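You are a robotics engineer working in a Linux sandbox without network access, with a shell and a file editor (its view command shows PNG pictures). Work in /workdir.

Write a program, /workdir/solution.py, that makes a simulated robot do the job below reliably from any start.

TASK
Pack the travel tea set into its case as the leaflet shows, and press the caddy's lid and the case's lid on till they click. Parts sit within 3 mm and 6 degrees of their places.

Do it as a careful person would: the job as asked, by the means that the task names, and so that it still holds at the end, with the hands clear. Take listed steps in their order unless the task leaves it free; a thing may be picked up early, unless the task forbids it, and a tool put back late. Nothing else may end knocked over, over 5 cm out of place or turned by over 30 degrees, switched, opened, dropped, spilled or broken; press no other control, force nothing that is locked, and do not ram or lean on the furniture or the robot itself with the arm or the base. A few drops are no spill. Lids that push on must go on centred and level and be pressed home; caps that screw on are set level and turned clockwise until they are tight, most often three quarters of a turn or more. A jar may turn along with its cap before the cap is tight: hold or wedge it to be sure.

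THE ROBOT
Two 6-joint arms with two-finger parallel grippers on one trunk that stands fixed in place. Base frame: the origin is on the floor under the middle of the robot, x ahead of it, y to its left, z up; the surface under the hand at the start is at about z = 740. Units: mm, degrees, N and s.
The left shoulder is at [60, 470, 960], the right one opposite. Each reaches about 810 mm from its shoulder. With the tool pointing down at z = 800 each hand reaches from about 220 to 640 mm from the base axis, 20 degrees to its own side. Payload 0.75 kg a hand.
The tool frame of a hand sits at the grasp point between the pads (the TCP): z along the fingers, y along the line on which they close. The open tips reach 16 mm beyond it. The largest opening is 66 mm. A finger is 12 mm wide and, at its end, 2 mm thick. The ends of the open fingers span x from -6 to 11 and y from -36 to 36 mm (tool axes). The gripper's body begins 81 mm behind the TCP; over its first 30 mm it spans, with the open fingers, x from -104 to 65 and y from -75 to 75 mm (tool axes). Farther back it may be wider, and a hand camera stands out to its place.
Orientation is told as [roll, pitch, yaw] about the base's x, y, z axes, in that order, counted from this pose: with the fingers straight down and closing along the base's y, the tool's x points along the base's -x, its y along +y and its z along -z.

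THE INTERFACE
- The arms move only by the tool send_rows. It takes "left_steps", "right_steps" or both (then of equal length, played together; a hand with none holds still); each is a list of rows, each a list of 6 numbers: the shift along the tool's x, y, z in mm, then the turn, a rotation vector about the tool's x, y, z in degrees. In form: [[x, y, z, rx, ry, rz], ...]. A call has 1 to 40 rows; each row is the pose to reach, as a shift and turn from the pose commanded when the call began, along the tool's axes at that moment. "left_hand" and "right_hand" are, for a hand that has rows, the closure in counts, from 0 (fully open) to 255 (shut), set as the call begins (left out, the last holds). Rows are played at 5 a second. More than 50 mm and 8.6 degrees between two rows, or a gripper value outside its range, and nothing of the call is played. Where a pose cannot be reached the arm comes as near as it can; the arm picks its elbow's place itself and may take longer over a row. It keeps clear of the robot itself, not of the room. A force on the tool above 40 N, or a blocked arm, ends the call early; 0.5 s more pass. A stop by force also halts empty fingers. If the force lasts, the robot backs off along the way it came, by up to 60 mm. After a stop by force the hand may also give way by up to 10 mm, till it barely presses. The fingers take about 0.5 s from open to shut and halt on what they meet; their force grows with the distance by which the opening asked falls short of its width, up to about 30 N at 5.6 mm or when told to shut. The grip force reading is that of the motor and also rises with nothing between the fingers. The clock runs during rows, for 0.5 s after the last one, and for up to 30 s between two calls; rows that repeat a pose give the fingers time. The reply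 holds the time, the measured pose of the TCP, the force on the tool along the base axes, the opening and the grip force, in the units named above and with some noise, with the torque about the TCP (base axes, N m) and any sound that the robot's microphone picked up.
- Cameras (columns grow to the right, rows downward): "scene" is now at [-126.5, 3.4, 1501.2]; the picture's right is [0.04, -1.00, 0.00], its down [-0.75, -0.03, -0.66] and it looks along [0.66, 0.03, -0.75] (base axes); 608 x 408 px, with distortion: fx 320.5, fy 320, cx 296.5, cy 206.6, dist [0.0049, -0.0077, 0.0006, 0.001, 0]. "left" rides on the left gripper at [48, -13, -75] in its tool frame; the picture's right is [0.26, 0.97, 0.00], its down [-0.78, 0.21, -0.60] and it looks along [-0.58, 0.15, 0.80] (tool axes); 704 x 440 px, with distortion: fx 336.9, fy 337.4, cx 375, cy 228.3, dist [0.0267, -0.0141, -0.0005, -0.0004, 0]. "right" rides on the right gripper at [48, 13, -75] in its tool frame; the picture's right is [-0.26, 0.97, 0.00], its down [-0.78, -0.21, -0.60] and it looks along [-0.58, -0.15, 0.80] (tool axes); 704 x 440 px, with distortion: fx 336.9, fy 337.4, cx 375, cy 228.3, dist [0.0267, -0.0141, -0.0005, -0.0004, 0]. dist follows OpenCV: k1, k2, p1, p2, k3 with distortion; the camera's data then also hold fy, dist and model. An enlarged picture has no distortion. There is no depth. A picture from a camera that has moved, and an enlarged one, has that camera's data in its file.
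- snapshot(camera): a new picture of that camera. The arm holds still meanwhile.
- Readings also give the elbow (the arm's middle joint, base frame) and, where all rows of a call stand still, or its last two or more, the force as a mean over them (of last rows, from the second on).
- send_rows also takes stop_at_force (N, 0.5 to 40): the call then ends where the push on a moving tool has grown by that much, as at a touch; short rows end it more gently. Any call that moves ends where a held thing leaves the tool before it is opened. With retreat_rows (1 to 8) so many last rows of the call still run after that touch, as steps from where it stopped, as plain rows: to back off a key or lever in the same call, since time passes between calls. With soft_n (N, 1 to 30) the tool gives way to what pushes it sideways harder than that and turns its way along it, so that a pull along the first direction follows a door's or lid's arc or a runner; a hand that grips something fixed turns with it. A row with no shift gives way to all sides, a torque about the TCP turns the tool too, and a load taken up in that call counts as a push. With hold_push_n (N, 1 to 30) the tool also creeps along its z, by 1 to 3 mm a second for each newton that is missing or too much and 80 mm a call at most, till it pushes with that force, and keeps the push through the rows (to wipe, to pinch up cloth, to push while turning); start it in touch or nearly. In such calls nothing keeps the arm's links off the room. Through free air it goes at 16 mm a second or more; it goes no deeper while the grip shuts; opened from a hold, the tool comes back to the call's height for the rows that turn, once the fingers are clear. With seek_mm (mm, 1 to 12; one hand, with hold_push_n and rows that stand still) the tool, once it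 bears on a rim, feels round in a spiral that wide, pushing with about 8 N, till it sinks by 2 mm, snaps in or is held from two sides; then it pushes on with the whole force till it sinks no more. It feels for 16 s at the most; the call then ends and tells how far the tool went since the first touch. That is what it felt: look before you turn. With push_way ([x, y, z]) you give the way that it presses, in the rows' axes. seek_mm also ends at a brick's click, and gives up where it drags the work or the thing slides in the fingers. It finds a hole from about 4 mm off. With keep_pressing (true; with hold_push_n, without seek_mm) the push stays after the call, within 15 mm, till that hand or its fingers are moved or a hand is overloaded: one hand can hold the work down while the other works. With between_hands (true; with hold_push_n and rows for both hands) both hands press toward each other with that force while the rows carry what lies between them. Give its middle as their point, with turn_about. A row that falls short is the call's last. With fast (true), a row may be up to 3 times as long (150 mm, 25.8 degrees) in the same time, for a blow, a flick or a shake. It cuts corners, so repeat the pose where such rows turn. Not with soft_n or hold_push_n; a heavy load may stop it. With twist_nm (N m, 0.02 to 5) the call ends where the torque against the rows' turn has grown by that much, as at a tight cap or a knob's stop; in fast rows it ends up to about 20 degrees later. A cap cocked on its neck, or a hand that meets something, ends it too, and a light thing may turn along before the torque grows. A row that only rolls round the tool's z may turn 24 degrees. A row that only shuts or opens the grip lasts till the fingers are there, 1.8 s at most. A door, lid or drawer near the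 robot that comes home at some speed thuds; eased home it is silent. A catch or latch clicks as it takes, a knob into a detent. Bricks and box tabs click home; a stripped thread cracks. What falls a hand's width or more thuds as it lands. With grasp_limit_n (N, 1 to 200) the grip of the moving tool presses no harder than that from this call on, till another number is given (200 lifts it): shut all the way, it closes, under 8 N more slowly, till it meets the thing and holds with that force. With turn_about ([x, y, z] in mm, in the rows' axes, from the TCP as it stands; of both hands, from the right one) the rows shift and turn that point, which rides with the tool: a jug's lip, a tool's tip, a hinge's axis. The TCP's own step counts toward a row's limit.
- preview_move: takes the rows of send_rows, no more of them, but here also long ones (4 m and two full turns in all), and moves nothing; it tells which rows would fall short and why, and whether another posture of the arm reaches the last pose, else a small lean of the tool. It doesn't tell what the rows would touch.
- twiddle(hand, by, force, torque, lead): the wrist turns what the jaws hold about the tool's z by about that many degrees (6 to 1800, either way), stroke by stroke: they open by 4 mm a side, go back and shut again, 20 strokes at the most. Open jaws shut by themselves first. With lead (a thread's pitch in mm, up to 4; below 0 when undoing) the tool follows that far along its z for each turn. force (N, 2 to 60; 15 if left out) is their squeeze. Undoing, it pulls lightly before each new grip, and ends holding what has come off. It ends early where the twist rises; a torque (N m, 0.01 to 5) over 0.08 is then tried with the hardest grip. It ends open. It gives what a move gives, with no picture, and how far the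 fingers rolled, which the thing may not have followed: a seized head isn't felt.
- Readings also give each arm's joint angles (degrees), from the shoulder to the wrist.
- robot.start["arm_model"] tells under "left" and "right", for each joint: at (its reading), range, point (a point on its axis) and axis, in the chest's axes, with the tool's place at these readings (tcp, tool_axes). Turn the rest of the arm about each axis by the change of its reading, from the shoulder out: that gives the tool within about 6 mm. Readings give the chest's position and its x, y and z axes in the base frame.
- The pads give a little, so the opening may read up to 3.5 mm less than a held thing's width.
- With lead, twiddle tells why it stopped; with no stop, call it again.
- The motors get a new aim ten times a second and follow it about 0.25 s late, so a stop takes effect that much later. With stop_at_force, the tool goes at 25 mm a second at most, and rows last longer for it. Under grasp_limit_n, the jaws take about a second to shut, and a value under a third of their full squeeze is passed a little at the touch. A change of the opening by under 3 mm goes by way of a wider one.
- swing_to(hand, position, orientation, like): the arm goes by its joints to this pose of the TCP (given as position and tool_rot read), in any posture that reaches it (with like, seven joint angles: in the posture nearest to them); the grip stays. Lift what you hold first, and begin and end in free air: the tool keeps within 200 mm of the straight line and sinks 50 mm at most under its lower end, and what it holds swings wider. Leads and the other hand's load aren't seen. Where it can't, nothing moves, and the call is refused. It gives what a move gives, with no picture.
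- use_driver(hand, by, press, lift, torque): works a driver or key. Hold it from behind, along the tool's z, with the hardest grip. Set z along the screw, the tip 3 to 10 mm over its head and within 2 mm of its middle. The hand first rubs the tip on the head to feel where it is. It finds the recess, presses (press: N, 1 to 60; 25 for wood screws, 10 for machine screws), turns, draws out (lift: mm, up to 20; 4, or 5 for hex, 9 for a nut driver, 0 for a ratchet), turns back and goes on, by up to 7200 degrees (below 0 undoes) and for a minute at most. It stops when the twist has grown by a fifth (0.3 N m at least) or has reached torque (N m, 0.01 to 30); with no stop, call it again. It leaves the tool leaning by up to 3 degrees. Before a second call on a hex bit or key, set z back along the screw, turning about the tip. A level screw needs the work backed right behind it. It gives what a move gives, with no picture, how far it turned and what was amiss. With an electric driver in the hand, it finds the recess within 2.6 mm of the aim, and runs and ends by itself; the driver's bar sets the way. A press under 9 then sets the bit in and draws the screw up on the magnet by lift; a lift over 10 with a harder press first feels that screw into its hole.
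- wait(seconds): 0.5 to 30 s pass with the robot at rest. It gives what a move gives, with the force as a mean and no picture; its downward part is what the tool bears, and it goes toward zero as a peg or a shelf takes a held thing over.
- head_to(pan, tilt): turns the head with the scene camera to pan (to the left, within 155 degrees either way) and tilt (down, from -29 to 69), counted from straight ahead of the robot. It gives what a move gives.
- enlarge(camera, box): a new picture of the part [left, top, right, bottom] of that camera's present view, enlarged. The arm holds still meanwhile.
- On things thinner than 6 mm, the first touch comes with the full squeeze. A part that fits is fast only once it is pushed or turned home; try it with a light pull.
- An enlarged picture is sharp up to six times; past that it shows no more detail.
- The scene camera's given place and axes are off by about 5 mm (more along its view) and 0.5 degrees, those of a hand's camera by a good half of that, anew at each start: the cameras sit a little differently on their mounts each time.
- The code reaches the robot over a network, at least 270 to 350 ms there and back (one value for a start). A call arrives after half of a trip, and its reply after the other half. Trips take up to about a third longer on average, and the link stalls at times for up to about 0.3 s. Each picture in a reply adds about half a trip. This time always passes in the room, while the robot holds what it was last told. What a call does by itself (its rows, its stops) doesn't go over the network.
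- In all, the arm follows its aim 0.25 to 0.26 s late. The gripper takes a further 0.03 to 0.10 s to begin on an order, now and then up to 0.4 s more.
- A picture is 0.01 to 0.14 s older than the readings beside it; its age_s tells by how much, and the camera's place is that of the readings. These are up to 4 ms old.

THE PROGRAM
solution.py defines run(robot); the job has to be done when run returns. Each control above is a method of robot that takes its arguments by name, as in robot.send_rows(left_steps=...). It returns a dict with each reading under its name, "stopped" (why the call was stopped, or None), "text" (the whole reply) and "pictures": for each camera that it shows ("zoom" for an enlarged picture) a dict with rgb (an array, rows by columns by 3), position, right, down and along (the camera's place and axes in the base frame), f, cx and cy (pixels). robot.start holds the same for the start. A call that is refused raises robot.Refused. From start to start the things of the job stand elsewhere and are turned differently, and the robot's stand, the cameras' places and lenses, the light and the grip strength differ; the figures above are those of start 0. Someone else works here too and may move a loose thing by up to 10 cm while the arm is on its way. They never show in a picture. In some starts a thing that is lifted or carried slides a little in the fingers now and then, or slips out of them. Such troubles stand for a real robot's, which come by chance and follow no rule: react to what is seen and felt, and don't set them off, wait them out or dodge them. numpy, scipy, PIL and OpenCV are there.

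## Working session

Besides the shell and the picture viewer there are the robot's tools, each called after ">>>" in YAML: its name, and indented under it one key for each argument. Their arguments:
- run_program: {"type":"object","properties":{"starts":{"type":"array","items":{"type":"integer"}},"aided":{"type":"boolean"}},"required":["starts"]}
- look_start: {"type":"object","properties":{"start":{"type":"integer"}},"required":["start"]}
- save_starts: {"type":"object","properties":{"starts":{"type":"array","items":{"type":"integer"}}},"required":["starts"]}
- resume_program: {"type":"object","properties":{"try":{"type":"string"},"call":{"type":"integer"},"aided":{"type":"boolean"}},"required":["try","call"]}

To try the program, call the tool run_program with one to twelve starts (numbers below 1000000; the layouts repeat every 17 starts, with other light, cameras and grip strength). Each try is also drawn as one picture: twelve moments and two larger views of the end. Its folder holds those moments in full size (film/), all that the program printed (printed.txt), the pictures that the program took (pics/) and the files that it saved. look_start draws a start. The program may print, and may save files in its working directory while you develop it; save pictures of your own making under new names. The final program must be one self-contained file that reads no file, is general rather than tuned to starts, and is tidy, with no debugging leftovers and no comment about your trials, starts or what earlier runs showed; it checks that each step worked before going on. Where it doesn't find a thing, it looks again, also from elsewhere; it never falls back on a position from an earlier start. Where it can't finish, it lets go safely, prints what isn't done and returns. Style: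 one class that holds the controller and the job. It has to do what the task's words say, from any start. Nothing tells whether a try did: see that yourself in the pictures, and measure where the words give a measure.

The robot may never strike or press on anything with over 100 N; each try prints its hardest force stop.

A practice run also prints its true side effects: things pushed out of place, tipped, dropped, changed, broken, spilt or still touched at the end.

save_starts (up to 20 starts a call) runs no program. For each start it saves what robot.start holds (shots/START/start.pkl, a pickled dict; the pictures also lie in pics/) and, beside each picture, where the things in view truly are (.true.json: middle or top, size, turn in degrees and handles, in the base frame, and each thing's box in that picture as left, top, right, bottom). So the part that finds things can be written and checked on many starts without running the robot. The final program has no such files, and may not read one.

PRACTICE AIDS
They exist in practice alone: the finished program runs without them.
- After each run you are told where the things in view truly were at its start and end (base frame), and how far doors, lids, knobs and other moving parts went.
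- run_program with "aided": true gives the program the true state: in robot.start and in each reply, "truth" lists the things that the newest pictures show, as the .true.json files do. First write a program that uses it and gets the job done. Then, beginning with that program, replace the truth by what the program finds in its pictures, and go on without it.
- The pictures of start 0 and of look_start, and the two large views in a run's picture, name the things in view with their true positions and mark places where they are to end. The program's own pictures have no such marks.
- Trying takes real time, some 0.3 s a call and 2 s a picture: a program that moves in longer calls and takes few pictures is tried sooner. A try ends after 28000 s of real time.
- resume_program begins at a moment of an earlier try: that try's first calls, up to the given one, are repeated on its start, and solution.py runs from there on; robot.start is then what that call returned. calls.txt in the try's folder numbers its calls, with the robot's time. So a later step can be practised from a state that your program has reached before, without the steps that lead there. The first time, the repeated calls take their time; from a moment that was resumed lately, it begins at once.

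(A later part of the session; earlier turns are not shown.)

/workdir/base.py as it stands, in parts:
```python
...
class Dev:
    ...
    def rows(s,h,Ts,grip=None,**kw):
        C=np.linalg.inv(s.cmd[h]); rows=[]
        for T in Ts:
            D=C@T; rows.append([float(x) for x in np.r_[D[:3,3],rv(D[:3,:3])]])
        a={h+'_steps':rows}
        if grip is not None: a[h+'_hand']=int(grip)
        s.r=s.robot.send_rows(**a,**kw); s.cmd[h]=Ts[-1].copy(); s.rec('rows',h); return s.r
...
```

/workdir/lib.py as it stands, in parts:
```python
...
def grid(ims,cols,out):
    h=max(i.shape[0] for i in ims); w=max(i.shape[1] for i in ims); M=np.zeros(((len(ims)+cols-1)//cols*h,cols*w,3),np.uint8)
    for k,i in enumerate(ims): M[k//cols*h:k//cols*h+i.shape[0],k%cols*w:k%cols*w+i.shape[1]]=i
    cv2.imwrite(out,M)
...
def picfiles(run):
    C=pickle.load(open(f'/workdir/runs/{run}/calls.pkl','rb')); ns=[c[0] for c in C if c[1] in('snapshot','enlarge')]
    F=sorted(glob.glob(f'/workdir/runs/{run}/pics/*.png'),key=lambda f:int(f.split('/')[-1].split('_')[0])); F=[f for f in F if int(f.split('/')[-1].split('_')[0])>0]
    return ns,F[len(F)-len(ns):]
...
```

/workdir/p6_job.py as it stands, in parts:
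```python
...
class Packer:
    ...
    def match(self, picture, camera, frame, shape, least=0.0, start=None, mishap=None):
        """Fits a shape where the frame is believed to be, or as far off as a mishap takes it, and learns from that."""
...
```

```bash
cd /workdir && cat lib.py show.py cl.py; cat p3_models.py; cat p4_vision.py
```

```text
import glob,pickle,json,time
exec(''.join(open(f).read() for f in sorted(glob.glob('/workdir/p[0-9]_*.py'))))
np.set_printoptions(suppress=True,linewidth=170,precision=2)
NAMES={'fitted travel case':'case','glass pitcher':'pitcher','travel teapot':'teapot','china strainer':'strainer','travel teapot lid':'teapot lid','travel cup':'cup','pocket caddy':'caddy','clay persimmon':'persimmon','bamboo leaf scoop':'scoop','pocket caddy lid':'caddy lid','travel case lid':'case lid'}
def tpose(t): return upright(t['centre'][0],t['centre'][1],t['foot_top_z'][0],t['yaw'])
def draw(P,items,scale=2,crop=None,pad=25):
    im=cv2.resize(P.rgb[:,:,::-1],None,fx=scale,fy=scale,interpolation=cv2.INTER_CUBIC); allp=[]
    for shape,frame,col in items:
        e=P.visible_edges(shape,frame)
        if len(e)==0: continue
        px=P.trace(e,frame)[0]; allp.append(px)
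        for u,v in px: cv2.circle(im,(int(((u+.5)*scale-.5)*8),int(((v+.5)*scale-.5)*8)),9,col,-1,cv2.LINE_AA,3)
    if crop and allp:
        p=np.vstack(allp); lo=np.maximum(p.min(0)-pad,0)*scale; hi=(p.max(0)+pad)*scale
        im=im[int(lo[1]):int(hi[1]),int(lo[0]):int(hi[0])]; k=crop/max(im.shape[:2]); im=cv2.resize(im,None,fx=k,fy=k,interpolation=cv2.INTER_AREA if k<1 else cv2.INTER_CUBIC)
    return im
def grid(ims,cols,out):
    h=max(i.shape[0] for i in ims); w=max(i.shape[1] for i in ims); M=np.zeros(((len(ims)+cols-1)//cols*h,cols*w,3),np.uint8)
    for k,i in enumerate(ims): M[k//cols*h:k//cols*h+i.shape[0],k%cols*w:k%cols*w+i.shape[1]]=i
    cv2.imwrite(out,M)
def survey_log(n):
    return pickle.load(open(glob.glob(f'/workdir/runs/01[56]_start{n}/log.pkl')[0],'rb'))
def picfiles(run):
    C=pickle.load(open(f'/workdir/runs/{run}/calls.pkl','rb')); ns=[c[0] for c in C if c[1] in('snapshot','enlarge')]
    F=sorted(glob.glob(f'/workdir/runs/{run}/pics/*.png'),key=lambda f:int(f.split('/')[-1].split('_')[0])); F=[f for f in F if int(f.split('/')[-1].split('_')[0])>0]
    return ns,F[len(F)-len(ns):]
def loadpic(f):
    d=json.load(open(f[:-4]+'.json')); d['rgb']=cv2.imread(f)[:,:,::-1].copy(); return Picture(d)
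def pic(run,n): return dict(zip(*picfiles(run)))[n]
def sheet(run,ns,cols=2,scale=1,box=None,out='v/a.png'):
    P=dict(zip(*picfiles(run))); ims=[cv2.imread(P[n]) for n in ns]
    if box: ims=[i[box[1]:box[3],box[0]:box[2]] for i in ims]
    grid([cv2.resize(i,None,fx=scale,fy=scale,interpolation=cv2.INTER_CUBIC if scale>1 else cv2.INTER_AREA) for i in ims],cols,out)
from lib import *
import sys
def show(run,tags,crop=420,cols=4,over=True):
    L=pickle.load(open(f'runs/{run}/log.pkl','rb')); ims=[]
    for e in L:
        for tag in tags:
            tag,*k=tag.split(':')
            if e['tag']!=tag: continue
            kind=k[0] if k else tag.split(' ',1)[1]
            P=Picture(e['pic']); back=inverse(e['cam']); P.screens=[(fingers(e['opening']),back@e['tool'])]
            T=min([p for n,p in e['things'] if n==kind],key=lambda p:norm(p[:3,3]-e['tool'][:3,3]))
            im=draw(P,[(SHAPES[kind],back@T,(255,0,255))],4,crop); cv2.putText(im,tag,(3,14),0,.5,(255,255,255)); ims.append(im)
    grid(ims,cols,'v/a.png')
if __name__=='__main__': show(sys.argv[1],sys.argv[2:])
# python3 cl.py RUN a b : calls with readings
import sys,pickle,numpy as np
np.set_printoptions(suppress=True,precision=1,linewidth=200)
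C=pickle.load(open(f'/workdir/runs/{sys.argv[1]}/calls.pkl','rb'))
for n,name,k,r,arms in C:
    if int(sys.argv[2])<=n<=int(sys.argv[3]):
        if name=='send_rows':
            s='left' if 'left_steps' in k else 'right'; R=np.array(k[s+'_steps'])
            print(n,s[0],len(R),'last',R[-1],k.get(s+'_hand',''),'pos',r[s+'_position'],'rot',r[s+'_tool_rot'],'F',r[s+'_wrist_force'],'w',r[s+'_gripper_width'],(r['stopped'] or '')[:40])
        else: print(n,name,k.get('camera',k.get('hand','')),*[(t['centre'],t['tilt']) for t in r.get('truth',[]) if len(sys.argv)>4 and t['name'].endswith(sys.argv[4])][:6])

FOAM_TOP = 38.0
WELLS = {'pot': (-61, 20.5, 37, 8), 'cups 1': (12, 33, 25, 14.5), 'cups 2': (72, 33, 25, 14.5),
         'persimmon': (16, -32, 20, 24), 'caddy': (72, -30, 23, 8)}   # x, y, radius, floor
SLOT = (-56, -42, 44, 12, 31)                                         # x, y, half length, half width, floor

SHAPES = {
    'case': Shell(
        [ring(r, FOAM_TOP, 1, centre=(x, y), count=round(1.5 * r)) for x, y, r, _ in WELLS.values()]
        + [rectangle(*SLOT[2:4], FOAM_TOP, 1, centre=SLOT[:2], corner=2),
           rectangle(105, 65, FOAM_TOP, -1, corner=7, pitch=5)],
        [rectangle(106.5, 66.5, 30, -1, corner=8, pitch=5), rectangle(109.7, 69.7, 0.3, corner=10, pitch=8)],
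        30, FOAM_TOP, lambda p: in_block(p, 104, 64, FOAM_TOP - 1) | in_block(p, 109, 69, 29, 9), period=360),
    'pitcher': Round(
        [(0, 0), (34, 0), (36, 2), (36, 55), (33.5, 55), (33.5, 4), (0, 4)],
        [ring(35, 54, 0, 1.2), ring(35, 54, 0, -1.2)], clear=True),
    'teapot': Round(
        [(0, 0), (30, 0), (32.5, 3), (32.5, 36), (37, 36), (37, 46), (33.5, 46), (33.5, 39), (29.5, 39), (29.5, 4), (0, 4)],
        [ring(36.4, 45.3, -1, 0.5), ring(33.4, 45.8, 1), ring(29.4, 38.8, 1)], [((32.5, 4), (32.5, 34))]),
    'strainer': Round(
        [(0, 0), (28.5, 0), (28.5, 28), (32.5, 28), (32.5, 30), (25.5, 30), (25.5, 3), (0, 3)],
        [ring(32.5, 30, -1), ring(25.5, 30, 1)], [((28.5, 2), (28.5, 26))]),
    'teapot lid': Round(
        [(0, 0), (24, 0), (24, 6), (32.5, 6), (32.5, 8), (6, 15), (5, 18), (7.5, 20), (7.5, 26), (6, 28), (0, 28)],
        [ring(32, 7.5, -1, 0.5), ring(7, 27.2, 0, count=24)]),
    'cup': Round(
        [(0, 0), (15, 0), (15, 3), (17, 3), (26, 30), (24.3, 30), (15.3, 5), (0, 5)],
        [ring(25.3, 29.4, -1, 0.5)], [((17, 3), (26, 30))]),
    'caddy': Round(
        [(0, 0), (22, 0), (22, 50), (19.3, 50), (19.3, 57.7), (0, 57.7)],
        [ring(18.35, 57.7, 1), ring(22, 50.2), ring(21.9, 0.4)], [((21.9, 2), (21.9, 48))]),
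    'caddy lid': Round(
        [(0, 0), (22.4, 0), (22.4, 14.5), (21, 16), (0, 16)],
        [ring(20.9, 16.2), ring(22.3, 14.4), ring(22.3, 0.3)], [((22.3, 1), (22.3, 14))]),
    'persimmon': Fruit(18.9, 30, ring(7.2, 14.7, 0, 11.7), slant=3.2, calyx=28.1),
    'scoop': Shape(
        [line((-42, y, 17), (42, y, 17), Y * way, -1, pitch=3) for y, way in ((11, 1), (8.5, -1), (-8.5, 1), (-11, -1))]
        + [line((x, y - 1, 17), (x, y + 1, 17), X * np.sign(x), -1, pitch=0.5) for x in (-43, 43) for y in (-9.75, 9.75)]
        + [trough_end(x, radius) for x in (-43, 43) for radius in (8.5, 11)],
        45, 17, lambda p: in_block(p, 42.7, 11, 16.7) & (np.abs(np.hypot(p[..., 1], np.minimum(p[..., 2] - 11, 0)) - 9.75) < 1),
        box=(43, 11), period=180),
    'case lid': Shell(
        [rectangle(109.7, 69.7, 68.6, corner=9, pitch=7), rectangle(110, 70, 0.3, corner=9, pitch=8),
         rectangle(43, 6.8, 90.2, 0, 2, corner=1, pitch=3)]
        + [rectangle(30.2, 10.2, 68.6, -1, centre=(0, y), corner=1, pitch=2.5) for y in (-42.1, 42.1)],
        [rectangle(109.7, 69.7, 0.3, corner=10, pitch=5), rectangle(109.7, 69.7, 68.6, corner=10, pitch=12)],
        68, 92, lambda p: in_block(p, 109, 69, 67.8, 9) | in_block(p, 44, 8, 91), period=180),
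}
FALLEN_TILTS = {'cup': 66, 'caddy': 90}   # of the parts that can come to rest on their side

# Spots on each thing that show from above, their shade against the table's, and how much it varies.
Colour = namedtuple('Colour', 'spots shade leeway')
COLOURS = {
    'case': Colour([(x, y, FOAM_TOP) for x, y in [(-100, -20), (-100, 58), (-60, -23), (-20, -15), (-20, 55), (-6, -58),
                                                  (42, 0), (42, 58), (44, -56), (98, -58), (100, 0)]],
                   (0.34, -0.35, 0.2), (0.07, 0.07, 0.25)),
    'case lid': Colour(list(product((-90, -65, 65, 90), (-45, 0, 45), [68])), (0.14, 0.16, -0.13), (0.06, 0.05, 0.25)),
    'pitcher': Colour(circle(35, 54), (0.27, -0.29, 0), (0.12, 0.12, 0.4)),
    'teapot': Colour(circle(35, 46), (0.02, 0.01, 0.33), (0.05, 0.05, 0.2)),
    'strainer': Colour(circle(29, 30), (0.19, 0.09, 0.57), (0.06, 0.06, 0.22)),
    'teapot lid': Colour(circle(22, 10), (0.01, 0, 0.4), (0.05, 0.05, 0.2)),
    'cup': Colour(circle(16, 29), (0.18, 0.07, 0.2), (0.05, 0.05, 0.3)),
    'caddy': Colour(circle(10, 57), (0.66, -0.93, -1.35), (0.25, 0.3, 0.5)),
    'caddy lid': Colour(circle(12, 16), (0.27, -0.2, 0.25), (0.13, 0.3, 0.55)),
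    'persimmon': Colour(circle(14, 20), (0.63, -0.33, -0.15), (0.17, 0.14, 0.3)),
    'scoop': Colour(list(product((-35, -15, 15, 35), (-6, 0, 6), [17])), (0.31, -0.22, -0.37), (0.09, 0.09, 0.35)),
}


def fingers(opening):
    """The two fingers, about the point between their tips; their inner faces draw apart toward the hand."""
    def solid(points):
        back, x, y = -points[..., 2], points[..., 0], np.abs(points[..., 1]) - opening / 2
        bulge = np.clip(back - 42, 0, 12) * 0.85
        return ((back > -1) & (back < 85) & (y > 0.1 * back - 1) & (y < np.minimum(2.5 + 0.46 * back, 28))
                & (x > -6.2 - 0.37 * back) & (x < np.minimum(6 + 0.19 * back + bulge, 27)))

    def spot(x, y, back):
        return [x, side * (y + opening / 2), -back]
    edges = []
    for side in (-1, 1):
        edges += [line(spot(5.2, 1.75, 1), spot(11.5, 16.9, 34), X + side * Y, 1, pitch=1.5),
                  line(spot(-5.5, 0.1, 1), spot(-17.7, 3.5, 34), -X - side * Y, 1, pitch=1.5),
                  line(spot(-4.5, 0, 0), spot(4.4, 0, 0), Z - side * Y, 1, pitch=0.5)]
    return Shape(edges, 64, -84, solid, hollow=True)


def hand_points(opening):
    """Points on the outside of the fingers and under the gripper's body."""
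    finger = [(x, side * (opening / 2 + y), -back)
              for back in (0, 8, 16, 28, 42, 60, 80) for side in (-1, 1)
              for x in (-6 - 0.37 * back, 0, 6 + 0.3 * back) for y in (0.1 * back, min(2 + 0.46 * back, 28))]
    body = [(x, y, -z) for x in np.linspace(-108, 62, 8) for y in np.linspace(-75, 75, 7) for z in (95, 127)]
    return np.array(finger + body + [(52, y, -82) for y in (-25, 0, 25)], float)

# ---------------------------------------------------------------- pictures

def sample(image, pixels):
    pixels = np.asarray(pixels, np.float32)
    if pixels.ndim == 2:
        return sample(image, pixels[None])[0]
    return cv2.remap(image, pixels, None, cv2.INTER_LINEAR, borderMode=cv2.BORDER_REPLICATE)


class Fit:
    """A thing's pose in a camera's frame, what the picture tells of it, and how well it matches."""

    def __init__(self, frame, information, score, seen):
        self.frame, self.information, self.score, self.seen = frame, information, score, seen


class Picture:
    """One picture, with the pose of its camera (x right, y down, z along the view)."""
    STRIDE = 0.5   # pixels between samples across an edge

    def __init__(self, data):
        self.rgb = np.asarray(data['rgb'])
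        self.size = np.array(self.rgb.shape[1::-1])
        self.focal = np.array([data['f'], data.get('fy', data['f'])], float)
        self.centre = np.array([data['cx'], data['cy']], float)
        self.lens = np.asarray(data.get('dist', np.zeros(5)), float)
        axes = np.array([data['right'], data['down'], data['along']], float).T
        self.camera = pose(data['position'], Rotation.from_matrix(axes).as_matrix())
        self.smooth = cv2.GaussianBlur(self.rgb.astype(np.float32), (0, 0), 0.7)
        self.screens = []   # (shape, pose in the camera's frame) of what may hide other things

    def pixels(self, points):
        flat = np.clip(points[..., :2] / np.maximum(points[..., 2:], 1e-3), -1.6, 1.6)
        x, y = flat[..., 0], flat[..., 1]
        k1, k2, p1, p2, k3 = self.lens
        r2 = x * x + y * y
        gain = 1 + r2 * (k1 + r2 * (k2 + r2 * k3))
        bent = np.stack([x * gain + 2 * p1 * x * y + p2 * (r2 + 2 * x * x),
                         y * gain + 2 * p2 * x * y + p1 * (r2 + 2 * y * y)], axis=-1)
        return bent * self.focal + self.centre

    def holds(self, pixels, border=3):
        return np.all((pixels > border) & (pixels < self.size - 1 - border), axis=-1)

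    def visible_edges(self, shape, frame):
        eye = inverse(frame)[:3, 3]
        edges = shape.edges(eye)
        points = apply(frame, edges[:, :3]) + self.outward(edges, frame) * edges[:, 9:10]
        keep = self.holds(self.pixels(points)) & (points[:, 2] > 10)
        if not shape.hollow:
            keep[keep] = ~shape.hides(apply(inverse(frame), points[keep]), eye)
        return edges[keep][self.unscreened(points[keep])]

    def unscreened(self, points):
        keep = np.ones(len(points), bool)
        for other, where in self.screens:
            back = inverse(where)
            keep[keep] = ~other.hides(apply(back, points[keep]), back[:3, 3], start=0.0)
        return keep

    @staticmethod
    def outward(edges, frame):
        way = unit(np.cross(edges[:, 3:6] @ frame[:3, :3].T, apply(frame, edges[:, :3])))
        return way * np.sign(np.sum(way * (edges[:, 6:9] @ frame[:3, :3].T), axis=1))[:, None]

    def trace(self, edges, frame):
        """Pixels and outward normals of edge points, and how a twist moves them along these."""
        out = self.outward(edges, frame)
        points = apply(frame, edges[:, :3]) + out * edges[:, 9:10]
        pixels = self.pixels(points)
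        slopes = np.stack([self.pixels(points + 0.1 * axis) - pixels for axis in np.eye(3)], axis=-1) / 0.1
        tangent = unit(np.einsum('nij,nj->ni', slopes, edges[:, 3:6] @ frame[:3, :3].T))
        normals = np.c_[-tangent[:, 1], tangent[:, 0]]
        normals *= np.sign(np.einsum('ni,nij,nj->n', normals, slopes, out))[:, None]
        pull = np.einsum('ni,nij->nj', normals, slopes)
        return pixels, normals, np.c_[pull, np.cross(points - frame[:3, 3], pull) * RAD]

    def responses(self, edges, pixels, normals, reach):
        """Contrast across each edge, at offsets of up to reach pixels: from 0 (none) toward 1."""
        count = int(np.ceil(reach / self.STRIDE))
        offsets = np.arange(-count - 2, count + 3) * self.STRIDE
        spots = pixels[:, None] + offsets[:, None] * normals[:, None]
        tangents = np.c_[-normals[:, 1], normals[:, 0]][:, None]
        colour = sum(sample(self.smooth, spots + side * tangents) for side in (-1.5, 0, 1.5)) / 3
        change = colour[:, 4:] - colour[:, :-4]
        light = change.mean(axis=2)
        tint = norm(change - light[..., None])
        signed = np.where(edges[:, 10:] == 0, np.abs(light), np.maximum(light * edges[:, 10:], -0.3 * light * edges[:, 10:]))
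        contrast = np.hypot(signed, tint) / (colour.mean(axis=(1, 2))[:, None] + 40)
        return offsets[2:-2], contrast / (contrast + 0.06) * self.holds(spots[:, 2:-2], 1)

    def ridges(self, edges, pixels, normals, reach):
        """The responses where they peak, and the exact offsets of these peaks."""
        offsets, response = self.responses(edges, pixels, normals, reach + self.STRIDE)
        before, here, after = response[:, :-2], response[:, 1:-1], response[:, 2:]
        peak = (here >= before) & (here > after)
        exact = offsets[1:-1] + self.STRIDE * np.clip(0.5 * (before - after) / (before - 2 * here + after - 1e-9), -1, 1)
        return exact, here * peak

    def guess(self, shape, frame, doubt, tries=1500, best=3):
        """Poses within the doubt (a covariance) whose edges fall on those of the picture."""
        edges = self.visible_edges(shape, frame)
        if len(edges) < 12:
            return []
        pixels, normals, slopes = self.trace(edges, frame)
        random = np.random.default_rng(0)
        root = np.linalg.cholesky(doubt)
        width = np.sqrt(np.mean((slopes @ root) ** 2) * 6)
        exact, strength = self.ridges(edges, pixels, normals, min(3.5 * width, 45) + 3)
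        half, rows = exact.shape[1] // 2, np.arange(len(edges))
        draws = random.normal(size=(tries, 6)) * 1.2
        for blur in np.geomspace(max(width / 3, 1.5), 1.0, 4):
            span = np.arange(-int(4 * blur), int(4 * blur) + 1)
            near = np.max([np.roll(strength, k, axis=1) * np.exp(-0.5 * (k * self.STRIDE / blur) ** 2) for k in span], axis=0)
            columns = np.clip(np.rint(draws @ (slopes @ root).T / self.STRIDE).astype(int) + half, 0, 2 * half)
            merit = near[rows, columns].mean(axis=1) - 0.004 * np.sum(draws ** 2, axis=1)
            leaders = draws[np.argsort(-merit)[:tries // 15]]
            local = np.linalg.inv(np.eye(6) + (slopes @ root).T @ (slopes @ root) / len(edges) / (0.4 * blur) ** 2)
            draws = np.vstack([leaders, np.repeat(leaders, 14, axis=0)
                               + random.normal(size=(14 * len(leaders), 6)) @ np.linalg.cholesky(local).T * 0.6])
        kept = []
        for twist in leaders @ root.T:
            if len(kept) < best and all(np.std(slopes @ (twist - other)) > 1.5 for other in kept):
                kept.append(twist)
        return [nudged(frame, twist) for twist in kept]

    def refine(self, shape, frame, expected, doubt, blurs=(3, 2.2, 1.5, 1.2, 1, 1)):
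        """Pulls the edges onto those of the picture, held toward the expected pose by its doubt."""
        prior = np.linalg.inv(doubt)
        for step, blur in enumerate(blurs):
            if step % 3 == 0:
                edges = self.visible_edges(shape, frame)
                if len(edges) < 12:
                    return None
            pixels, normals, slopes = self.trace(edges, frame)
            exact, strength = self.ridges(edges, pixels, normals, 2.5 * blur)
            merit = strength ** 2 * np.exp(-0.5 * (exact / (1.3 * blur)) ** 2)
            pick = np.arange(len(edges)), merit.argmax(axis=1)
            miss, found = exact[pick], strength[pick]
            mark_miss, mark_slopes = [part / (0.4 + norm(frame[:3, 3]) / 500) for part in shape.marks(self, frame)]
            pull = mark_slopes.T @ mark_miss + prior @ gap(frame, expected)
            twist = np.zeros(6)
            for _ in range(3):
                weight = 1.5 * found ** 2 / (1 + ((miss - slopes @ twist) / (0.6 * blur)) ** 2) ** 2
                information = slopes.T @ (slopes * weight[:, None]) + mark_slopes.T @ mark_slopes
                twist = np.linalg.solve(information + prior, slopes.T @ (miss * weight) + pull)
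            frame = nudged(frame, twist)
        score = np.mean(found * np.exp(-0.5 * ((miss - slopes @ twist) / 0.9) ** 2))
        return Fit(frame, information, score * np.exp(-0.5 * (norm(mark_miss - mark_slopes @ twist) / 4) ** 2), len(edges))

    def fit(self, shape, expected, doubt, start=None):
        """The best match of a shape near the expected pose (in the camera's frame), or None."""
        starts = self.guess(shape, expected, doubt) if start is None else self.guess(shape, *start)
        fits = [self.refine(shape, frame, expected, doubt) for frame in starts]

        def merit(fit):
            off = gap(expected, fit.frame)
            return fit.score - 0.003 * off @ np.linalg.solve(doubt, off)
        return max(filter(None, fits), key=merit, default=None)


def stitched(tiles):
    """One picture from enlarged parts of a view."""
    parts = [Picture(tile) for tile in tiles]
    focal = parts[0].focal[0]
    low = np.min([-part.centre / part.focal for part in parts], axis=0) * focal
    high = np.max([(part.size - part.centre) / part.focal for part in parts], axis=0) * focal
    width, height = (high - low).astype(int)
    rgb = np.zeros((height, width, 3), np.uint8)
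    for part in parts:
        scale = focal / part.focal
        cv2.warpAffine(part.rgb, np.c_[np.diag(scale), -low - scale * part.centre], (width, height), rgb,
                       cv2.INTER_LINEAR, cv2.BORDER_TRANSPARENT)
    return Picture(dict(tiles[0], rgb=rgb, cx=-low[0], cy=-low[1]))


Sighting = namedtuple('Sighting', 'merit kind pose seen')   # its pose in the base's frame and in the camera's


class Overview:
    """A picture of the table, searched in the base frame."""

    def __init__(self, picture, camera_pose):
        self.picture, self.camera_pose, self.back = picture, camera_pose, inverse(camera_pose)
        grid = level_grid(TABLE, 8)[7:-10, 20:-8].reshape(-1, 3)
        self.table = np.median(self.shades(grid[self.holds(grid)]), axis=0)

    def holds(self, points):
        seen = apply(self.back, points)
        return self.picture.holds(self.picture.pixels(seen)) & (seen[..., 2] > 10)

    def shades(self, points):
        """Colours as logarithms: red against green, blue against green, and green."""
        colour = np.log(sample(self.picture.smooth, self.picture.pixels(apply(self.back, points))) + 5)
        return colour @ np.array([[1, 0, 0], [-1, -1, 1], [0, 1, 0]])

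    def oddness(self, kind, where, contents=()):
        """How far the colour at this pose is from that of the kind, in leeways."""
        spots, shade, leeway = COLOURS[kind]
        self.picture.screens = [(part.shape, self.back @ where @ part.local) for part in contents]
        spots = apply(where, spots)[self.picture.unscreened(apply(self.back @ where, spots))]
        return norm((np.median(self.shades(spots), axis=0) - self.table - shade) / leeway) if len(spots) else np.inf

    def bare(self, grid):
        """At which of these points the table shows."""
        return self.holds(grid) & (norm((self.shades(grid) - self.table) / (0.09, 0.09, 0.8)) < 1)

    def candidates(self, kind, level):
        """Poses, best first, at which the picture has edges like the upper ones of the kind."""
        shape = SHAPES[kind]
        edges = shape.fixed_edges[np.abs(shape.fixed_edges[:, 2] - shape.fixed_edges[0, 2]) < 2]
        pitch = 2 if shape.radius < 60 else 4
        grid = level_grid(level + edges[0, 2], pitch)
        along_x, along_y = np.gradient(cv2.GaussianBlur(self.shades(grid), (0, 0), 0.6), axis=(0, 1))
        power = np.sum((along_x + 1j * along_y) ** 2, axis=2) * self.holds(grid)
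        field = power / (np.abs(power) + 0.002)
        half = int(shape.radius / pitch) + 2
        yaws = np.arange(0, shape.period, 150 * pitch / shape.radius) if shape.period else [0]
        scores = []
        for yaw in yaws:
            points, outward = [part @ rot(Z * yaw)[:2].T for part in (edges[:, :3], edges[:, 6:9])]
            cells = np.rint((points + outward * edges[:, 9:10]) / pitch).astype(int) + half
            kernel = np.zeros((2 * half + 1, 2 * half + 1), complex)
            np.add.at(kernel, tuple(cells.T), (outward @ [1, 1j]) ** 2 / len(edges))
            scores.append(correlate(field, kernel, 'same', 'fft').real)
        best = np.max(scores, axis=0)
        peaks = np.argwhere((best == cv2.dilate(best, np.ones((7, 7)))) & (best > 0.1))
        return [upright(*grid[i, j, :2], level, yaws[np.argmax([score[i, j] for score in scores])])
                for i, j in sorted(peaks, key=lambda peak: -best[tuple(peak)])[:150]]

    def sightings(self, kind, count, level=TABLE, contents=()):
        """Where things of a kind seem to stand. A filled case shows too little to tell its ends apart."""
        places, found = self.candidates(kind, level), []
        if contents:
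            places = [where @ upright(0, 0, 0, 180 * (where[:, 0] @ contents[0].parent.pose[:, 0] < 0)) for where in places]
        doubt = both(self.back) @ spread((4, 4, 6), (2, 2, 4)) @ both(self.back).T
        for where in islice((where for where in places if self.oddness(kind, where, contents) < 3.5), count + 3):
            fit = self.picture.fit(SHAPES[kind], self.back @ where, doubt)
            if fit:
                where = self.camera_pose @ fit.frame
                merit = fit.score - 0.06 * self.oddness(kind, where, contents) ** 2
                eye, ray = self.camera_pose[:3, 3], where[:3, 3] - self.camera_pose[:3, 3]
                found.append(Sighting(merit, kind, upright(*eye + ray * (level - eye[2]) / ray[2], yaw_of(where)), fit.frame))
        return found

    def fallen(self, kind, spots):
        """How things of a kind seem to lie on their side, in front of these spots on the table."""
        shape, eye = SHAPES[kind], self.camera_pose[:3, 3]
        doubt = both(self.back) @ spread((8, 8, 1), (1, 1, 8)) @ both(self.back).T
        for spot, yaw in product(spots, range(0, 360, 20)):
            middle = spot + (eye - spot) * shape.radius / (eye[2] - TABLE)
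            where = upright(*middle[:2], TABLE, yaw) @ shape.lying(FALLEN_TILTS[kind])
            fit = self.picture.fit(shape, self.back @ where, doubt)
            if fit:
                yield Sighting(fit.score, kind, self.camera_pose @ fit.frame, fit.frame)
```

```bash
cd /workdir && cat > t19.py <<'E'
from lib import *
ims=[]
for run,ns in (('032_start209',[193,197,229,259,292]),('032_start211',[197,200]),('032_start206',[130,140])):
    P=dict(zip(*picfiles(run)))
    for n in ns:
        if n not in P: n=min(P,key=lambda k:abs(k-n))
        im=cv2.imread(P[n]); im=cv2.resize(im,None,fx=.7,fy=.7,interpolation=cv2.INTER_AREA); cv2.putText(im,f'{run[9:]} {n}',(5,18),0,.6,(0,255,255),2); ims.append(im)
grid(ims,3,'v/a.png')
E
python3 t19.py; python3 cl.py 032_start209 188 197 teapot | cut -c1-230; python3 cl.py 032_start209 225 229 teapot | cut -c1-230
```

```text
188 r 4 last [ 3.5  0.2 14.1 -0.   0.3 -0. ]  pos [302.5, -360.1, 792.3] rot [0.3, -9.0, 30.5] F [-1.1, -0.8, 0.1] w 20.1 
189 r 3 last [-0.9 -0.6 -1.2  0.1 -0.3  0.1]  pos [303.5, -360.2, 792.5] rot [0.3, -9.3, 30.1] F [0.4, -0.4, -2.6] w 20.1 
190 r 3 last [ 0.8 -0.1  0.1  0.   0.2 -0.1]  pos [302.6, -361.3, 792.2] rot [0.1, -9.0, 30.1] F [-0.3, 0.0, -3.3] w 20.1 
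191 r 2 last [0. 0. 0. 0. 0. 0.] 255 pos [302.7, -361.4, 792.2] rot [0.2, -9.0, 30.3] F [1.0, 1.4, 0.5] w 8.2 
192 r 5 last [ -6.6  -0.1 -26.7   0.1  -0.4   0.1]  pos [301.7, -361.2, 816.7] rot [0.3, -9.0, 30.5] F [-1.2, -1.2, -3.8] w 7.7 
193 snapshot right ([317.0, -389.0, 787.0], 1)
194 r 36 last [-255.9  320.7  -41.4  -11.6   -1.8  -73.3]  pos [355.4, 37.9, 896.6] rot [-1.2, -9.5, 104.6] F [-2.3, -4.6, -0.4] w 7.7 
195 snapshot right ([387.0, 48.0, 868.0], 0)
196 r 7 last [-20.2   1.9  37.2   0.4   0.   -0.3]  pos [348.7, 62.9, 860.9] rot [-1.6, -9.2, 105.0] F [1.5, 3.3, 0.1] w 6.4 
197 snapshot right ([380.0, 66.0, 826.0], 14)
225 r 3 last [-1.9 -0.4 -2.3  0.1 -0.5 -0. ]  pos [301.3, -363.8, 792.4] rot [0.3, -9.3, 30.2] F [5.4, 2.2, -2.3] w 19.3 
226 r 3 last [ 1.1  0.3  0.  -0.   0.2 -0. ]  pos [298.5, -365.6, 792.6] rot [0.2, -8.6, 30.0] F [0.5, -1.0, -3.7] w 19.3 
227 r 2 last [0. 0. 0. 0. 0. 0.] 255 pos [298.9, -365.2, 792.9] rot [0.1, -8.7, 30.2] F [-1.0, -0.6, -0.1] w 6.9 
228 r 5 last [ -5.3  -0.7 -26.1   0.2  -0.1   0.2]  pos [298.2, -365.2, 818.2] rot [0.2, -8.7, 30.4] F [-0.1, -0.2, -3.4] w 6.4 
229 snapshot right ([311.0, -392.0, 782.0], 10)
```

View /workdir/v/a.png

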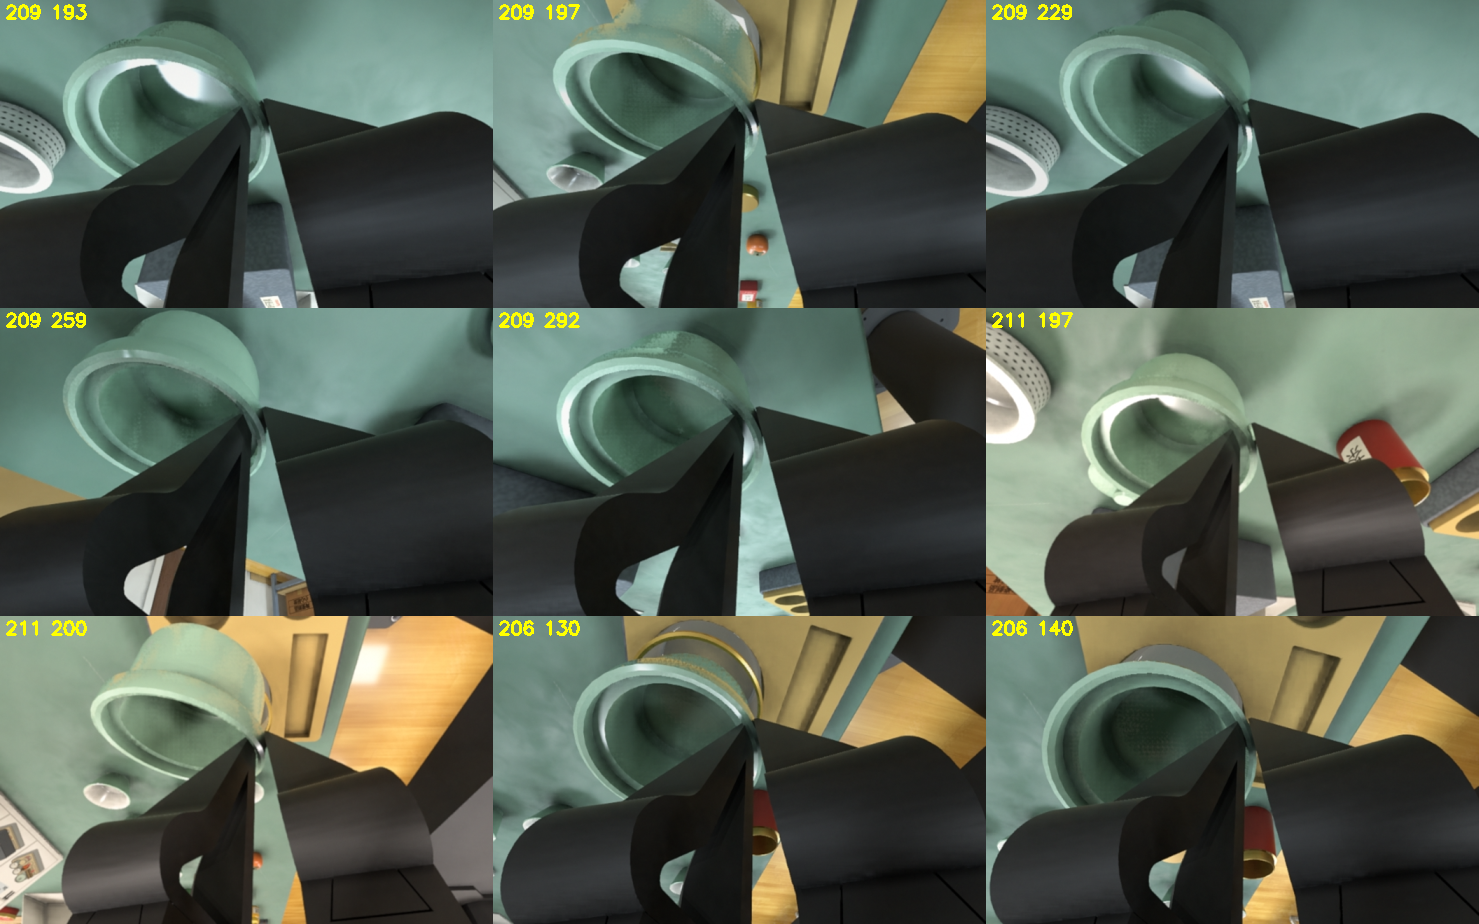

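```bash
cd /workdir && cat > t20.py <<'E'
import sys,glob,re,pickle,numpy as np
kind=sys.argv[1]; rows=[]
for f in sorted(sum([glob.glob(f'/workdir/runs/{p}*/log.txt') for p in ('024','025','027','028','030','032')],[])):
    cur=None
    for l in open(f):
        m=re.search(r'grasp (.*?) \[.*\] (\w+) lean (\d+)',l)
        if m:
            cur=dict(run=f.split('/')[-2],n=int(re.match(r'\[(\d+)',l)[1]),side=m[2],lean=int(m[3]),w=None,t=[],sb='') if m[1]==kind else None
            if cur: rows.append(cur)
        if not cur: continue
        if ' width ' in l: cur['w']=float(l.split()[-1])
        if cur['w']:
            m=re.search(kind+r' [\d.]+/\d+ \[.*?\] t(\d+)/(\d+)',l)
            if m and 'identify' not in l: cur['t'].append(int(m[2]))
        if 'setback' in l: cur['sb']='SB'; cur=None
        elif 'packed' in l: cur=None
print(len(rows))
from collections import defaultdict
by=defaultdict(list)
for r in rows:
    if r['t']: by[r['lean']].append(max(r['t']))
for k in sorted(by): print(k,sorted(by[k]))
for r in rows:
    if r['t'] and max(r['t'])>=4 or r['sb']: print(r)
print('widths',np.percentile([r['w'] for r in rows if r['w']],[0,10,25,50,75,90,100]))
E
python3 t20.py teapot | cut -c1-250; cat p5_world.py
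```

```text
91
0 [1, 1, 1, 1, 1, 1, 1, 1, 1, 1, 1, 1, 2, 2, 2, 2, 2, 2, 2, 2, 2, 3, 3, 3, 4]
5 [1, 1, 1, 1, 2, 2, 5, 21]
10 [0, 1, 1, 1, 1, 1, 1, 1, 1, 1, 1, 1, 1, 1, 1, 1, 1, 1, 1, 1, 1, 1, 1, 1, 1, 1, 1, 1, 1, 1, 1, 1, 1, 1, 1, 2, 2, 2, 2, 2, 2, 2, 4, 5, 9, 10, 10, 14, 17, 20, 21, 21, 23]
15 [1, 4, 18]
20 [1]
{'run': '024_start41', 'n': 174, 'side': 'right', 'lean': 10, 'w': 8.0, 't': [21], 'sb': 'SB'}
{'run': '024_start47', 'n': 20, 'side': 'left', 'lean': 0, 'w': 7.6, 't': [3, 4, 0], 'sb': ''}
{'run': '024_start47', 'n': 139, 'side': 'left', 'lean': 5, 'w': 7.0, 't': [1, 5, 1, 1, 0], 'sb': ''}
{'run': '024_start48', 'n': 144, 'side': 'right', 'lean': 10, 'w': 7.3, 't': [], 'sb': 'SB'}
{'run': '025_start43', 'n': 153, 'side': 'right', 'lean': 10, 'w': 8.1, 't': [23], 'sb': 'SB'}
{'run': '025_start55', 'n': 179, 'side': 'right', 'lean': 10, 'w': 7.2, 't': [4, 3, 4, 4, 3, 4, 3, 4, 4, 3, 3, 5, 3, 2, 0], 'sb': ''}
{'run': '027_start68', 'n': 130, 'side': 'right', 'lean': 10, 'w': 7.0, 't': [1], 'sb': 'SB'}
{'run': '027_start73', 'n': 304, 'side': 'right', 'lean': 10, 'w': 7.7, 't': [21], 'sb': 'SB'}
{'run': '027_start77', 'n': 149, 'side': 'right', 'lean': 10, 'w': 8.2, 't': [1], 'sb': 'SB'}
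{'run': '028_start55', 'n': 154, 'side': 'right', 'lean': 10, 'w': 7.7, 't': [10], 'sb': 'SB'}
{'run': '028_start83', 'n': 167, 'side': 'right', 'lean': 15, 'w': 7.9, 't': [18], 'sb': 'SB'}
{'run': '028_start83', 'n': 194, 'side': 'right', 'lean': 15, 'w': 7.3, 't': [4, 1, 1, 1, 0], 'sb': ''}
{'run': '030_start96', 'n': 154, 'side': 'right', 'lean': 10, 'w': 8.0, 't': [17], 'sb': 'SB'}
{'run': '030_start98', 'n': 136, 'side': 'right', 'lean': 0, 'w': 7.4, 't': [2], 'sb': 'SB'}
{'run': '032_start206', 'n': 109, 'side': 'right', 'lean': 5, 'w': 7.8, 't': [2, 2, 3, 3, 3, 21], 'sb': 'SB'}
{'run': '032_start209', 'n': 181, 'side': 'right', 'lean': 10, 'w': 8.2, 't': [1, 0, 14], 'sb': 'SB'}
{'run': '032_start209', 'n': 216, 'side': 'right', 'lean': 10, 'w': 6.9, 't': [10], 'sb': 'SB'}
{'run': '032_start209', 'n': 248, 'side': 'right', 'lean': 10, 'w': 7.6, 't': [9], 'sb': 'SB'}
{'run': '032_start211', 'n': 188, 'side': 'right', 'lean': 10, 'w': 7.8, 't': [1, 20], 'sb': 'SB'}
{'run': '032_start213', 'n': 164, 'side': 'right', 'lean': 10, 'w': 7.7, 't': [1, 4, 1, 0, 0], 'sb': ''}
widths [6.6 6.9 7.1 7.6 7.8 8.  8.2]

# ---------------------------------------------------------------- what is where

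class Belief:
    """A Kalman filter over all that is known only roughly: arms, cameras and things."""

    def __init__(self):
        self.members, self.covariance = [], np.zeros((0, 0))

    def enrol(self, member, doubt):
        first = len(self.covariance)
        self.members.append(member)
        self.covariance = block_diag(self.covariance, doubt)
        return slice(first, len(self.covariance))

    def doubt(self, slopes):
        return slopes @ self.covariance @ slopes.T

    def learn(self, slopes, information, pull):
        """Takes in a measured twist; pull is the information times what was measured."""
        gain = self.covariance @ slopes.T @ np.linalg.inv(np.eye(len(slopes)) + information @ self.doubt(slopes))
        change = gain @ pull
        self.covariance -= gain @ information @ slopes @ self.covariance
        self.covariance = (self.covariance + self.covariance.T) / 2
        for member in self.members:
            member.correct(change[member.slots])


class Frame:
    """A pose in the belief, which rides on a parent or stands in the base frame."""

    def __init__(self, belief, local, doubt, parent=None):
        self.belief, self.local, self.parent = belief, local, parent
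        self.slots = belief.enrol(self, doubt)

    @property
    def pose(self):
        return self.parent.pose @ self.local if self.parent else self.local

    @property
    def place(self):
        return self.pose[:3, 3]

    def correct(self, change):
        self.local = nudged(self.local, change)

    def slopes(self):
        """How the pose, as a twist, depends on the belief's unknowns."""
        outer = self.parent.pose[:3, :3] if self.parent else np.eye(3)
        result = np.zeros((6, len(self.belief.covariance)))
        result[:, self.slots] = both(outer)
        return result + lever(outer @ self.local[:3, 3]) @ self.parent.slopes() if self.parent else result

    def seen_from(self, other):
        """The pose in another's frame, and its slopes."""
        if other is None:
            return self.pose, self.slopes()
        outer, inner = other.pose, self.pose
        return inverse(outer) @ inner, both(outer).T @ (self.slopes() - lever(inner[:3, 3] - outer[:3, 3]) @ other.slopes())

    def ride_on(self, parent):
        self.local, slopes = self.seen_from(parent)
        self.parent = parent
        change = np.eye(len(self.belief.covariance))
        change[self.slots] = slopes
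        self.belief.covariance = change @ self.belief.covariance @ change.T

    def loosen(self, doubt):
        self.belief.covariance[self.slots, self.slots] += doubt

    def reset(self, local, doubt, parent=None):
        self.local, self.parent = local, parent
        self.belief.covariance[self.slots] = self.belief.covariance[:, self.slots] = 0
        self.loosen(doubt)


NOWHERE = pose((-5000, 0, 0))


class Thing(Frame):
    """A part of the set. It has no parent while it stands on the table, and lies far off till it is found."""

    def __init__(self, belief, kind):
        super().__init__(belief, NOWHERE, spread(1, 1))
        self.kind, self.shape = kind, SHAPES[kind]
        self.lost, self.snapped = True, False
        self.misses = 0   # how often it came to rest too far from its place

    @property
    def top(self):
        return apply(self.pose, self.shape.hull)[:, 2].max()

    def drift(self):
        """How far it may have moved between two looks: as a rule, and by mishap."""
        if self.parent is None:
            return doubt_on_table(0.7, 0.4), doubt_on_table(6, 3)
        if isinstance(self.parent, Thing):
            return spread(0.1, 0.1), spread((3, 3, 4), (7, 7, 2))
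        about_tips = lever(self.local[:3, 3])
        return spread(0.7, 1.5), about_tips @ spread((3, 0.7, 5), (2, 8, 2)) @ about_tips.T

    def distance(self, points):
        if tilt_of(self.pose) > 45:
            return norm((points - apply(self.pose, Z * self.shape.height / 2))[..., :2]) - self.shape.ball
        return self.shape.distance(apply(inverse(upright(*self.place, yaw_of(self.pose))), points))

    def room(self, points):
        """The least distance from these points to the thing's side or top."""
        return np.maximum(self.distance(points), points[:, 2] - self.top).min()


# ---------------------------------------------------------------- arms

DOWN = np.diag([-1.0, 1.0, -1.0])   # the tool's axes with the fingers straight down


class Arm:
    """An arm's geometry, the error of its readings, and the friction of its joints."""
    UPPER, FOREARM, HAND = np.array([60.0, 0, 300]), 300.0, 199.7
    FLANGE = np.array([[0, 0, 1], [0, 1, 0], [-1, 0, 0]], float)
    TIPS = pose((4, 0, 16))   # the frame that is steered, the "tool", lies between the fingertips
    MOUNT = np.array([48.3, -12.75, -75])   # the left camera's place on its hand
    STRETCH = 596             # the farthest that the wrist goes from the shoulder
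    STIFFNESS = np.array([0.75, 4.6, 4.0, 0.18, 0.65, 0.18])   # N m a degree
    LOWEST, HIGHEST = np.array([-100, -60, 28, -90, 15, -155]), np.array([100, 69, 165, 90, 120, 155])

    def __init__(self, belief, side, start):
        self.belief, self.side = belief, side
        self.sign = 1 if side == 'left' else -1
        self.shoulder = np.array([60.0, 470 * self.sign, 960])
        self.senses = np.array([-self.sign, 1, 1, -self.sign, 1, -self.sign])
        self.errors = np.zeros(15)   # of the joints' zeros, their sag under weight, the shoulder's place
        self.slots = belief.enrol(self, np.diag(np.r_[[2.0] * 6, 0.01, 1, 2, 0.01, 6, 0.01, [3] * 3] ** 2))
        self.tool = Frame(belief, self.TIPS, spread(3, 2), self)
        camera = Picture(start['pictures'][side]).camera
        self.told_shift = camera[:3, 3] - apply(self.reading(start), self.MOUNT * [1, self.sign, 1])
        self.told_mount = inverse(self.reading(start)) @ shifted(camera, -self.told_shift)
        self.camera = Frame(belief, inverse(self.TIPS) @ self.told_mount, spread(3, 0.35), self.tool)
        self.commanded = self.reading(start)
        self.joints = self.solve(self.commanded)
        self.opening = start[side + '_gripper_width']
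        self.load = self.grip = self.origin = None   # what it holds, how, and where that stood
        self.borne = 0.0               # the weight that hangs on the tool

    def reading(self, reply):
        turn = Rotation.from_euler('xyz', reply[self.side + '_tool_rot'], degrees=True)
        return pose(reply[self.side + '_position'], turn.as_matrix() @ DOWN)

    def note(self, reply):
        """Takes in the readings of a reply; the pose and the joints are each rounded, so both are used."""
        joints = np.delete(reply[self.side + '_joint angles'], 2)
        tool, turning = self.turning(joints)
        weighted = turning.T / [0.08, 0.08, 0.08, 0.04, 0.04, 0.04] / 0.06
        pull = weighted @ gap(tool, self.reading(reply))
        self.joints = joints + np.linalg.solve(weighted @ turning + np.eye(6) / 0.04 ** 2, pull)
        self.opening = reply[self.side + '_gripper_width']

    def note_camera(self, camera):
        """Takes the joints from the told pose of the hand's camera, which is a fixed shift off the readings."""
        self.joints = self.solve(shifted(camera, -self.told_shift) @ inverse(self.told_mount))

    def chain(self, joints):
        """The tool's pose at these joint angles, and a point on and the axis of each joint."""
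        angles = joints * self.senses
        waist = rot(Z * angles[0])
        upper = waist @ rot(Y * angles[1])
        fore = upper @ rot(Y * (angles[2] - 90))
        rolled = fore @ rot(X * angles[3])
        bent = rolled @ rot(Y * angles[4])
        elbow = self.shoulder + upper @ self.UPPER
        wrist = elbow + fore[:, 0] * self.FOREARM
        axes = np.array([Z, waist[:, 1], waist[:, 1], fore[:, 0], rolled[:, 1], bent[:, 0]]) * self.senses[:, None]
        return (pose(wrist + bent[:, 0] * self.HAND, bent @ rot(X * angles[5]) @ self.FLANGE),
                np.array([self.shoulder, self.shoulder, elbow, wrist, wrist, wrist]), axes)

    def turning(self, joints):
        """The pose at these joint angles, and its twist for a degree of each."""
        tool, points, axes = self.chain(joints)
        return tool, np.c_[np.cross(axes, tool[:3, 3] - points) * RAD, axes].T

    def solve(self, tool):
        """The joint angles for a pose of the tool; out of reach, the arm is stretched toward it."""
        wrist = tool[:3, 3] - self.HAND * tool[:3, 2] - self.shoulder
        upper, crook = norm(self.UPPER), np.arctan2(self.UPPER[0], self.UPPER[2])
        bend = np.arccos(np.clip((wrist @ wrist - upper ** 2 - self.FOREARM ** 2) / (2 * upper * self.FOREARM), -1, 1))
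        rise = np.arctan2(wrist[2], norm(wrist[:2])) + np.arctan2(np.sin(bend), upper / self.FOREARM + np.cos(bend))
        first = np.array([np.arctan2(wrist[1], wrist[0]), np.pi / 2 - crook - rise, bend + crook]) / RAD
        rest = (rot(Z * first[0]) @ rot(Y * (first[1] + first[2] - 90))).T @ tool[:3, :3] @ self.FLANGE.T
        last = [np.arctan2(rest[1, 0], -rest[2, 0]), np.arccos(np.clip(rest[0, 0], -1, 1)), np.arctan2(rest[0, 1], rest[0, 2])]
        return np.r_[first, np.array(last) / RAD] * self.senses

    def weight(self, joints):
        """How hard the arm's weight turns each joint, about 1 at the stretched shoulder."""
        tool, points, axes = self.chain(joints)
        elbow, wrist = points[2:4]
        masses = [(0.4 * self.shoulder + 0.6 * elbow, 1.0, 2), ((elbow + wrist) / 2, 0.9, 3), (wrist + 90 * tool[:3, 2], 1.0, 6)]
        return -sum(mass * np.cross(axes, spot - points)[:, 2] * (np.arange(6) < borne) for spot, mass, borne in masses) / 1000

    def true_joints(self, joints):
        return joints + self.errors[:6] + self.errors[6:12] * self.weight(joints)

    @property
    def pose(self):
        return shifted(self.chain(self.true_joints(self.joints))[0], self.errors[12:])

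    def slopes(self):
        turning = self.turning(self.true_joints(self.joints))[1]
        result = np.zeros((6, len(self.belief.covariance)))
        result[:, self.slots] = np.c_[turning, turning * self.weight(self.joints), np.eye(6, 3)]
        return result

    def correct(self, change):
        self.errors += change

    def joints_for(self, tool):
        """What the joints read when the tool truly stands at this pose."""
        joints = self.solve(self.flange_for(tool)) - self.errors[:6]
        return joints - self.errors[6:12] * self.weight(joints)

    def misreading(self, tool):
        """How far from this pose the readings put the tool when it truly stands there."""
        return (self.chain(self.joints_for(tool))[0] @ self.TIPS - tool)[:3, 3]

    def flange_for(self, tool):
        return shifted(tool @ inverse(self.tool.local), -self.errors[12:])

    def stretch(self, tool):
        return norm(apply(self.flange_for(tool), -Z * self.HAND) - self.shoulder)

    def eased(self, tool):
        """The pose, leaning toward the shoulder as far as it takes to reach it."""
        axis = unit(np.cross(Z, self.shoulder - tool[:3, 3]))
        for _ in range(25):
            excess = max(self.stretch(tool) - self.STRETCH, 3 * min(self.joints_for(tool)[1] - self.HIGHEST[1], 2))
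            if excess < 0:
                break
            tool = nudged(tool, np.r_[0, 0, 0, axis * min(excess / 3.5 + 0.02, 3)])
        return tool

    def skew(self, tool):
        return norm(gap(tool, self.eased(tool))[3:])

    def reaches(self, tool):
        joints = self.joints_for(tool)
        return self.stretch(tool) < self.STRETCH and np.all((joints > self.LOWEST) & (joints < self.HIGHEST))

    def between(self, start, goal, count):
        """Poses along a straight line, on which the wrist rolls the way that its range allows."""
        def parts(tool):
            axis = np.cross(tool[:3, 2], Z)
            tilt = unit(axis) * np.arcsin(min(norm(axis), 1)) / RAD
            ahead = np.arctan2(*(tool[:3, 3] - self.shoulder)[1::-1]) / RAD
            return np.r_[tool[:3, 3], tilt, ahead + wrapped(yaw_of(rot(-tilt) @ tool[:3, :3] @ DOWN) - ahead)]
        first, last = parts(start), parts(goal)
        count = max(count, int(norm(last[3:] - first[3:]) / 6.5) + 1)
        return [pose(row[:3], rot(row[3:6]) @ rot(Z * row[6]) @ DOWN) for row in np.linspace(first, last, count + 1)[1:]]

    def order_for(self, joints, ways, force=(0, 0, 0)):
        """The pose to command so that the joints, moving these ways (-1 to 1), rest here under a force."""
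        load = abs(self.weight(joints)[1])
        tool, turning = self.turning(joints)
        torques = force @ (lever(tool[:3, :3] @ self.TIPS[:3, 3]) @ turning)[:3] / RAD / 1000
        sag = np.array([0, 0.15 + 1.45 * load, 0.28, 0, 0.12, 0]) + torques / self.STIFFNESS
        friction = np.array([0.16, 0.62 + 0.68 * load, 0.33, 0.08, 0.19, 0.14])
        return self.chain(joints - sag + ways * friction)[0]
```

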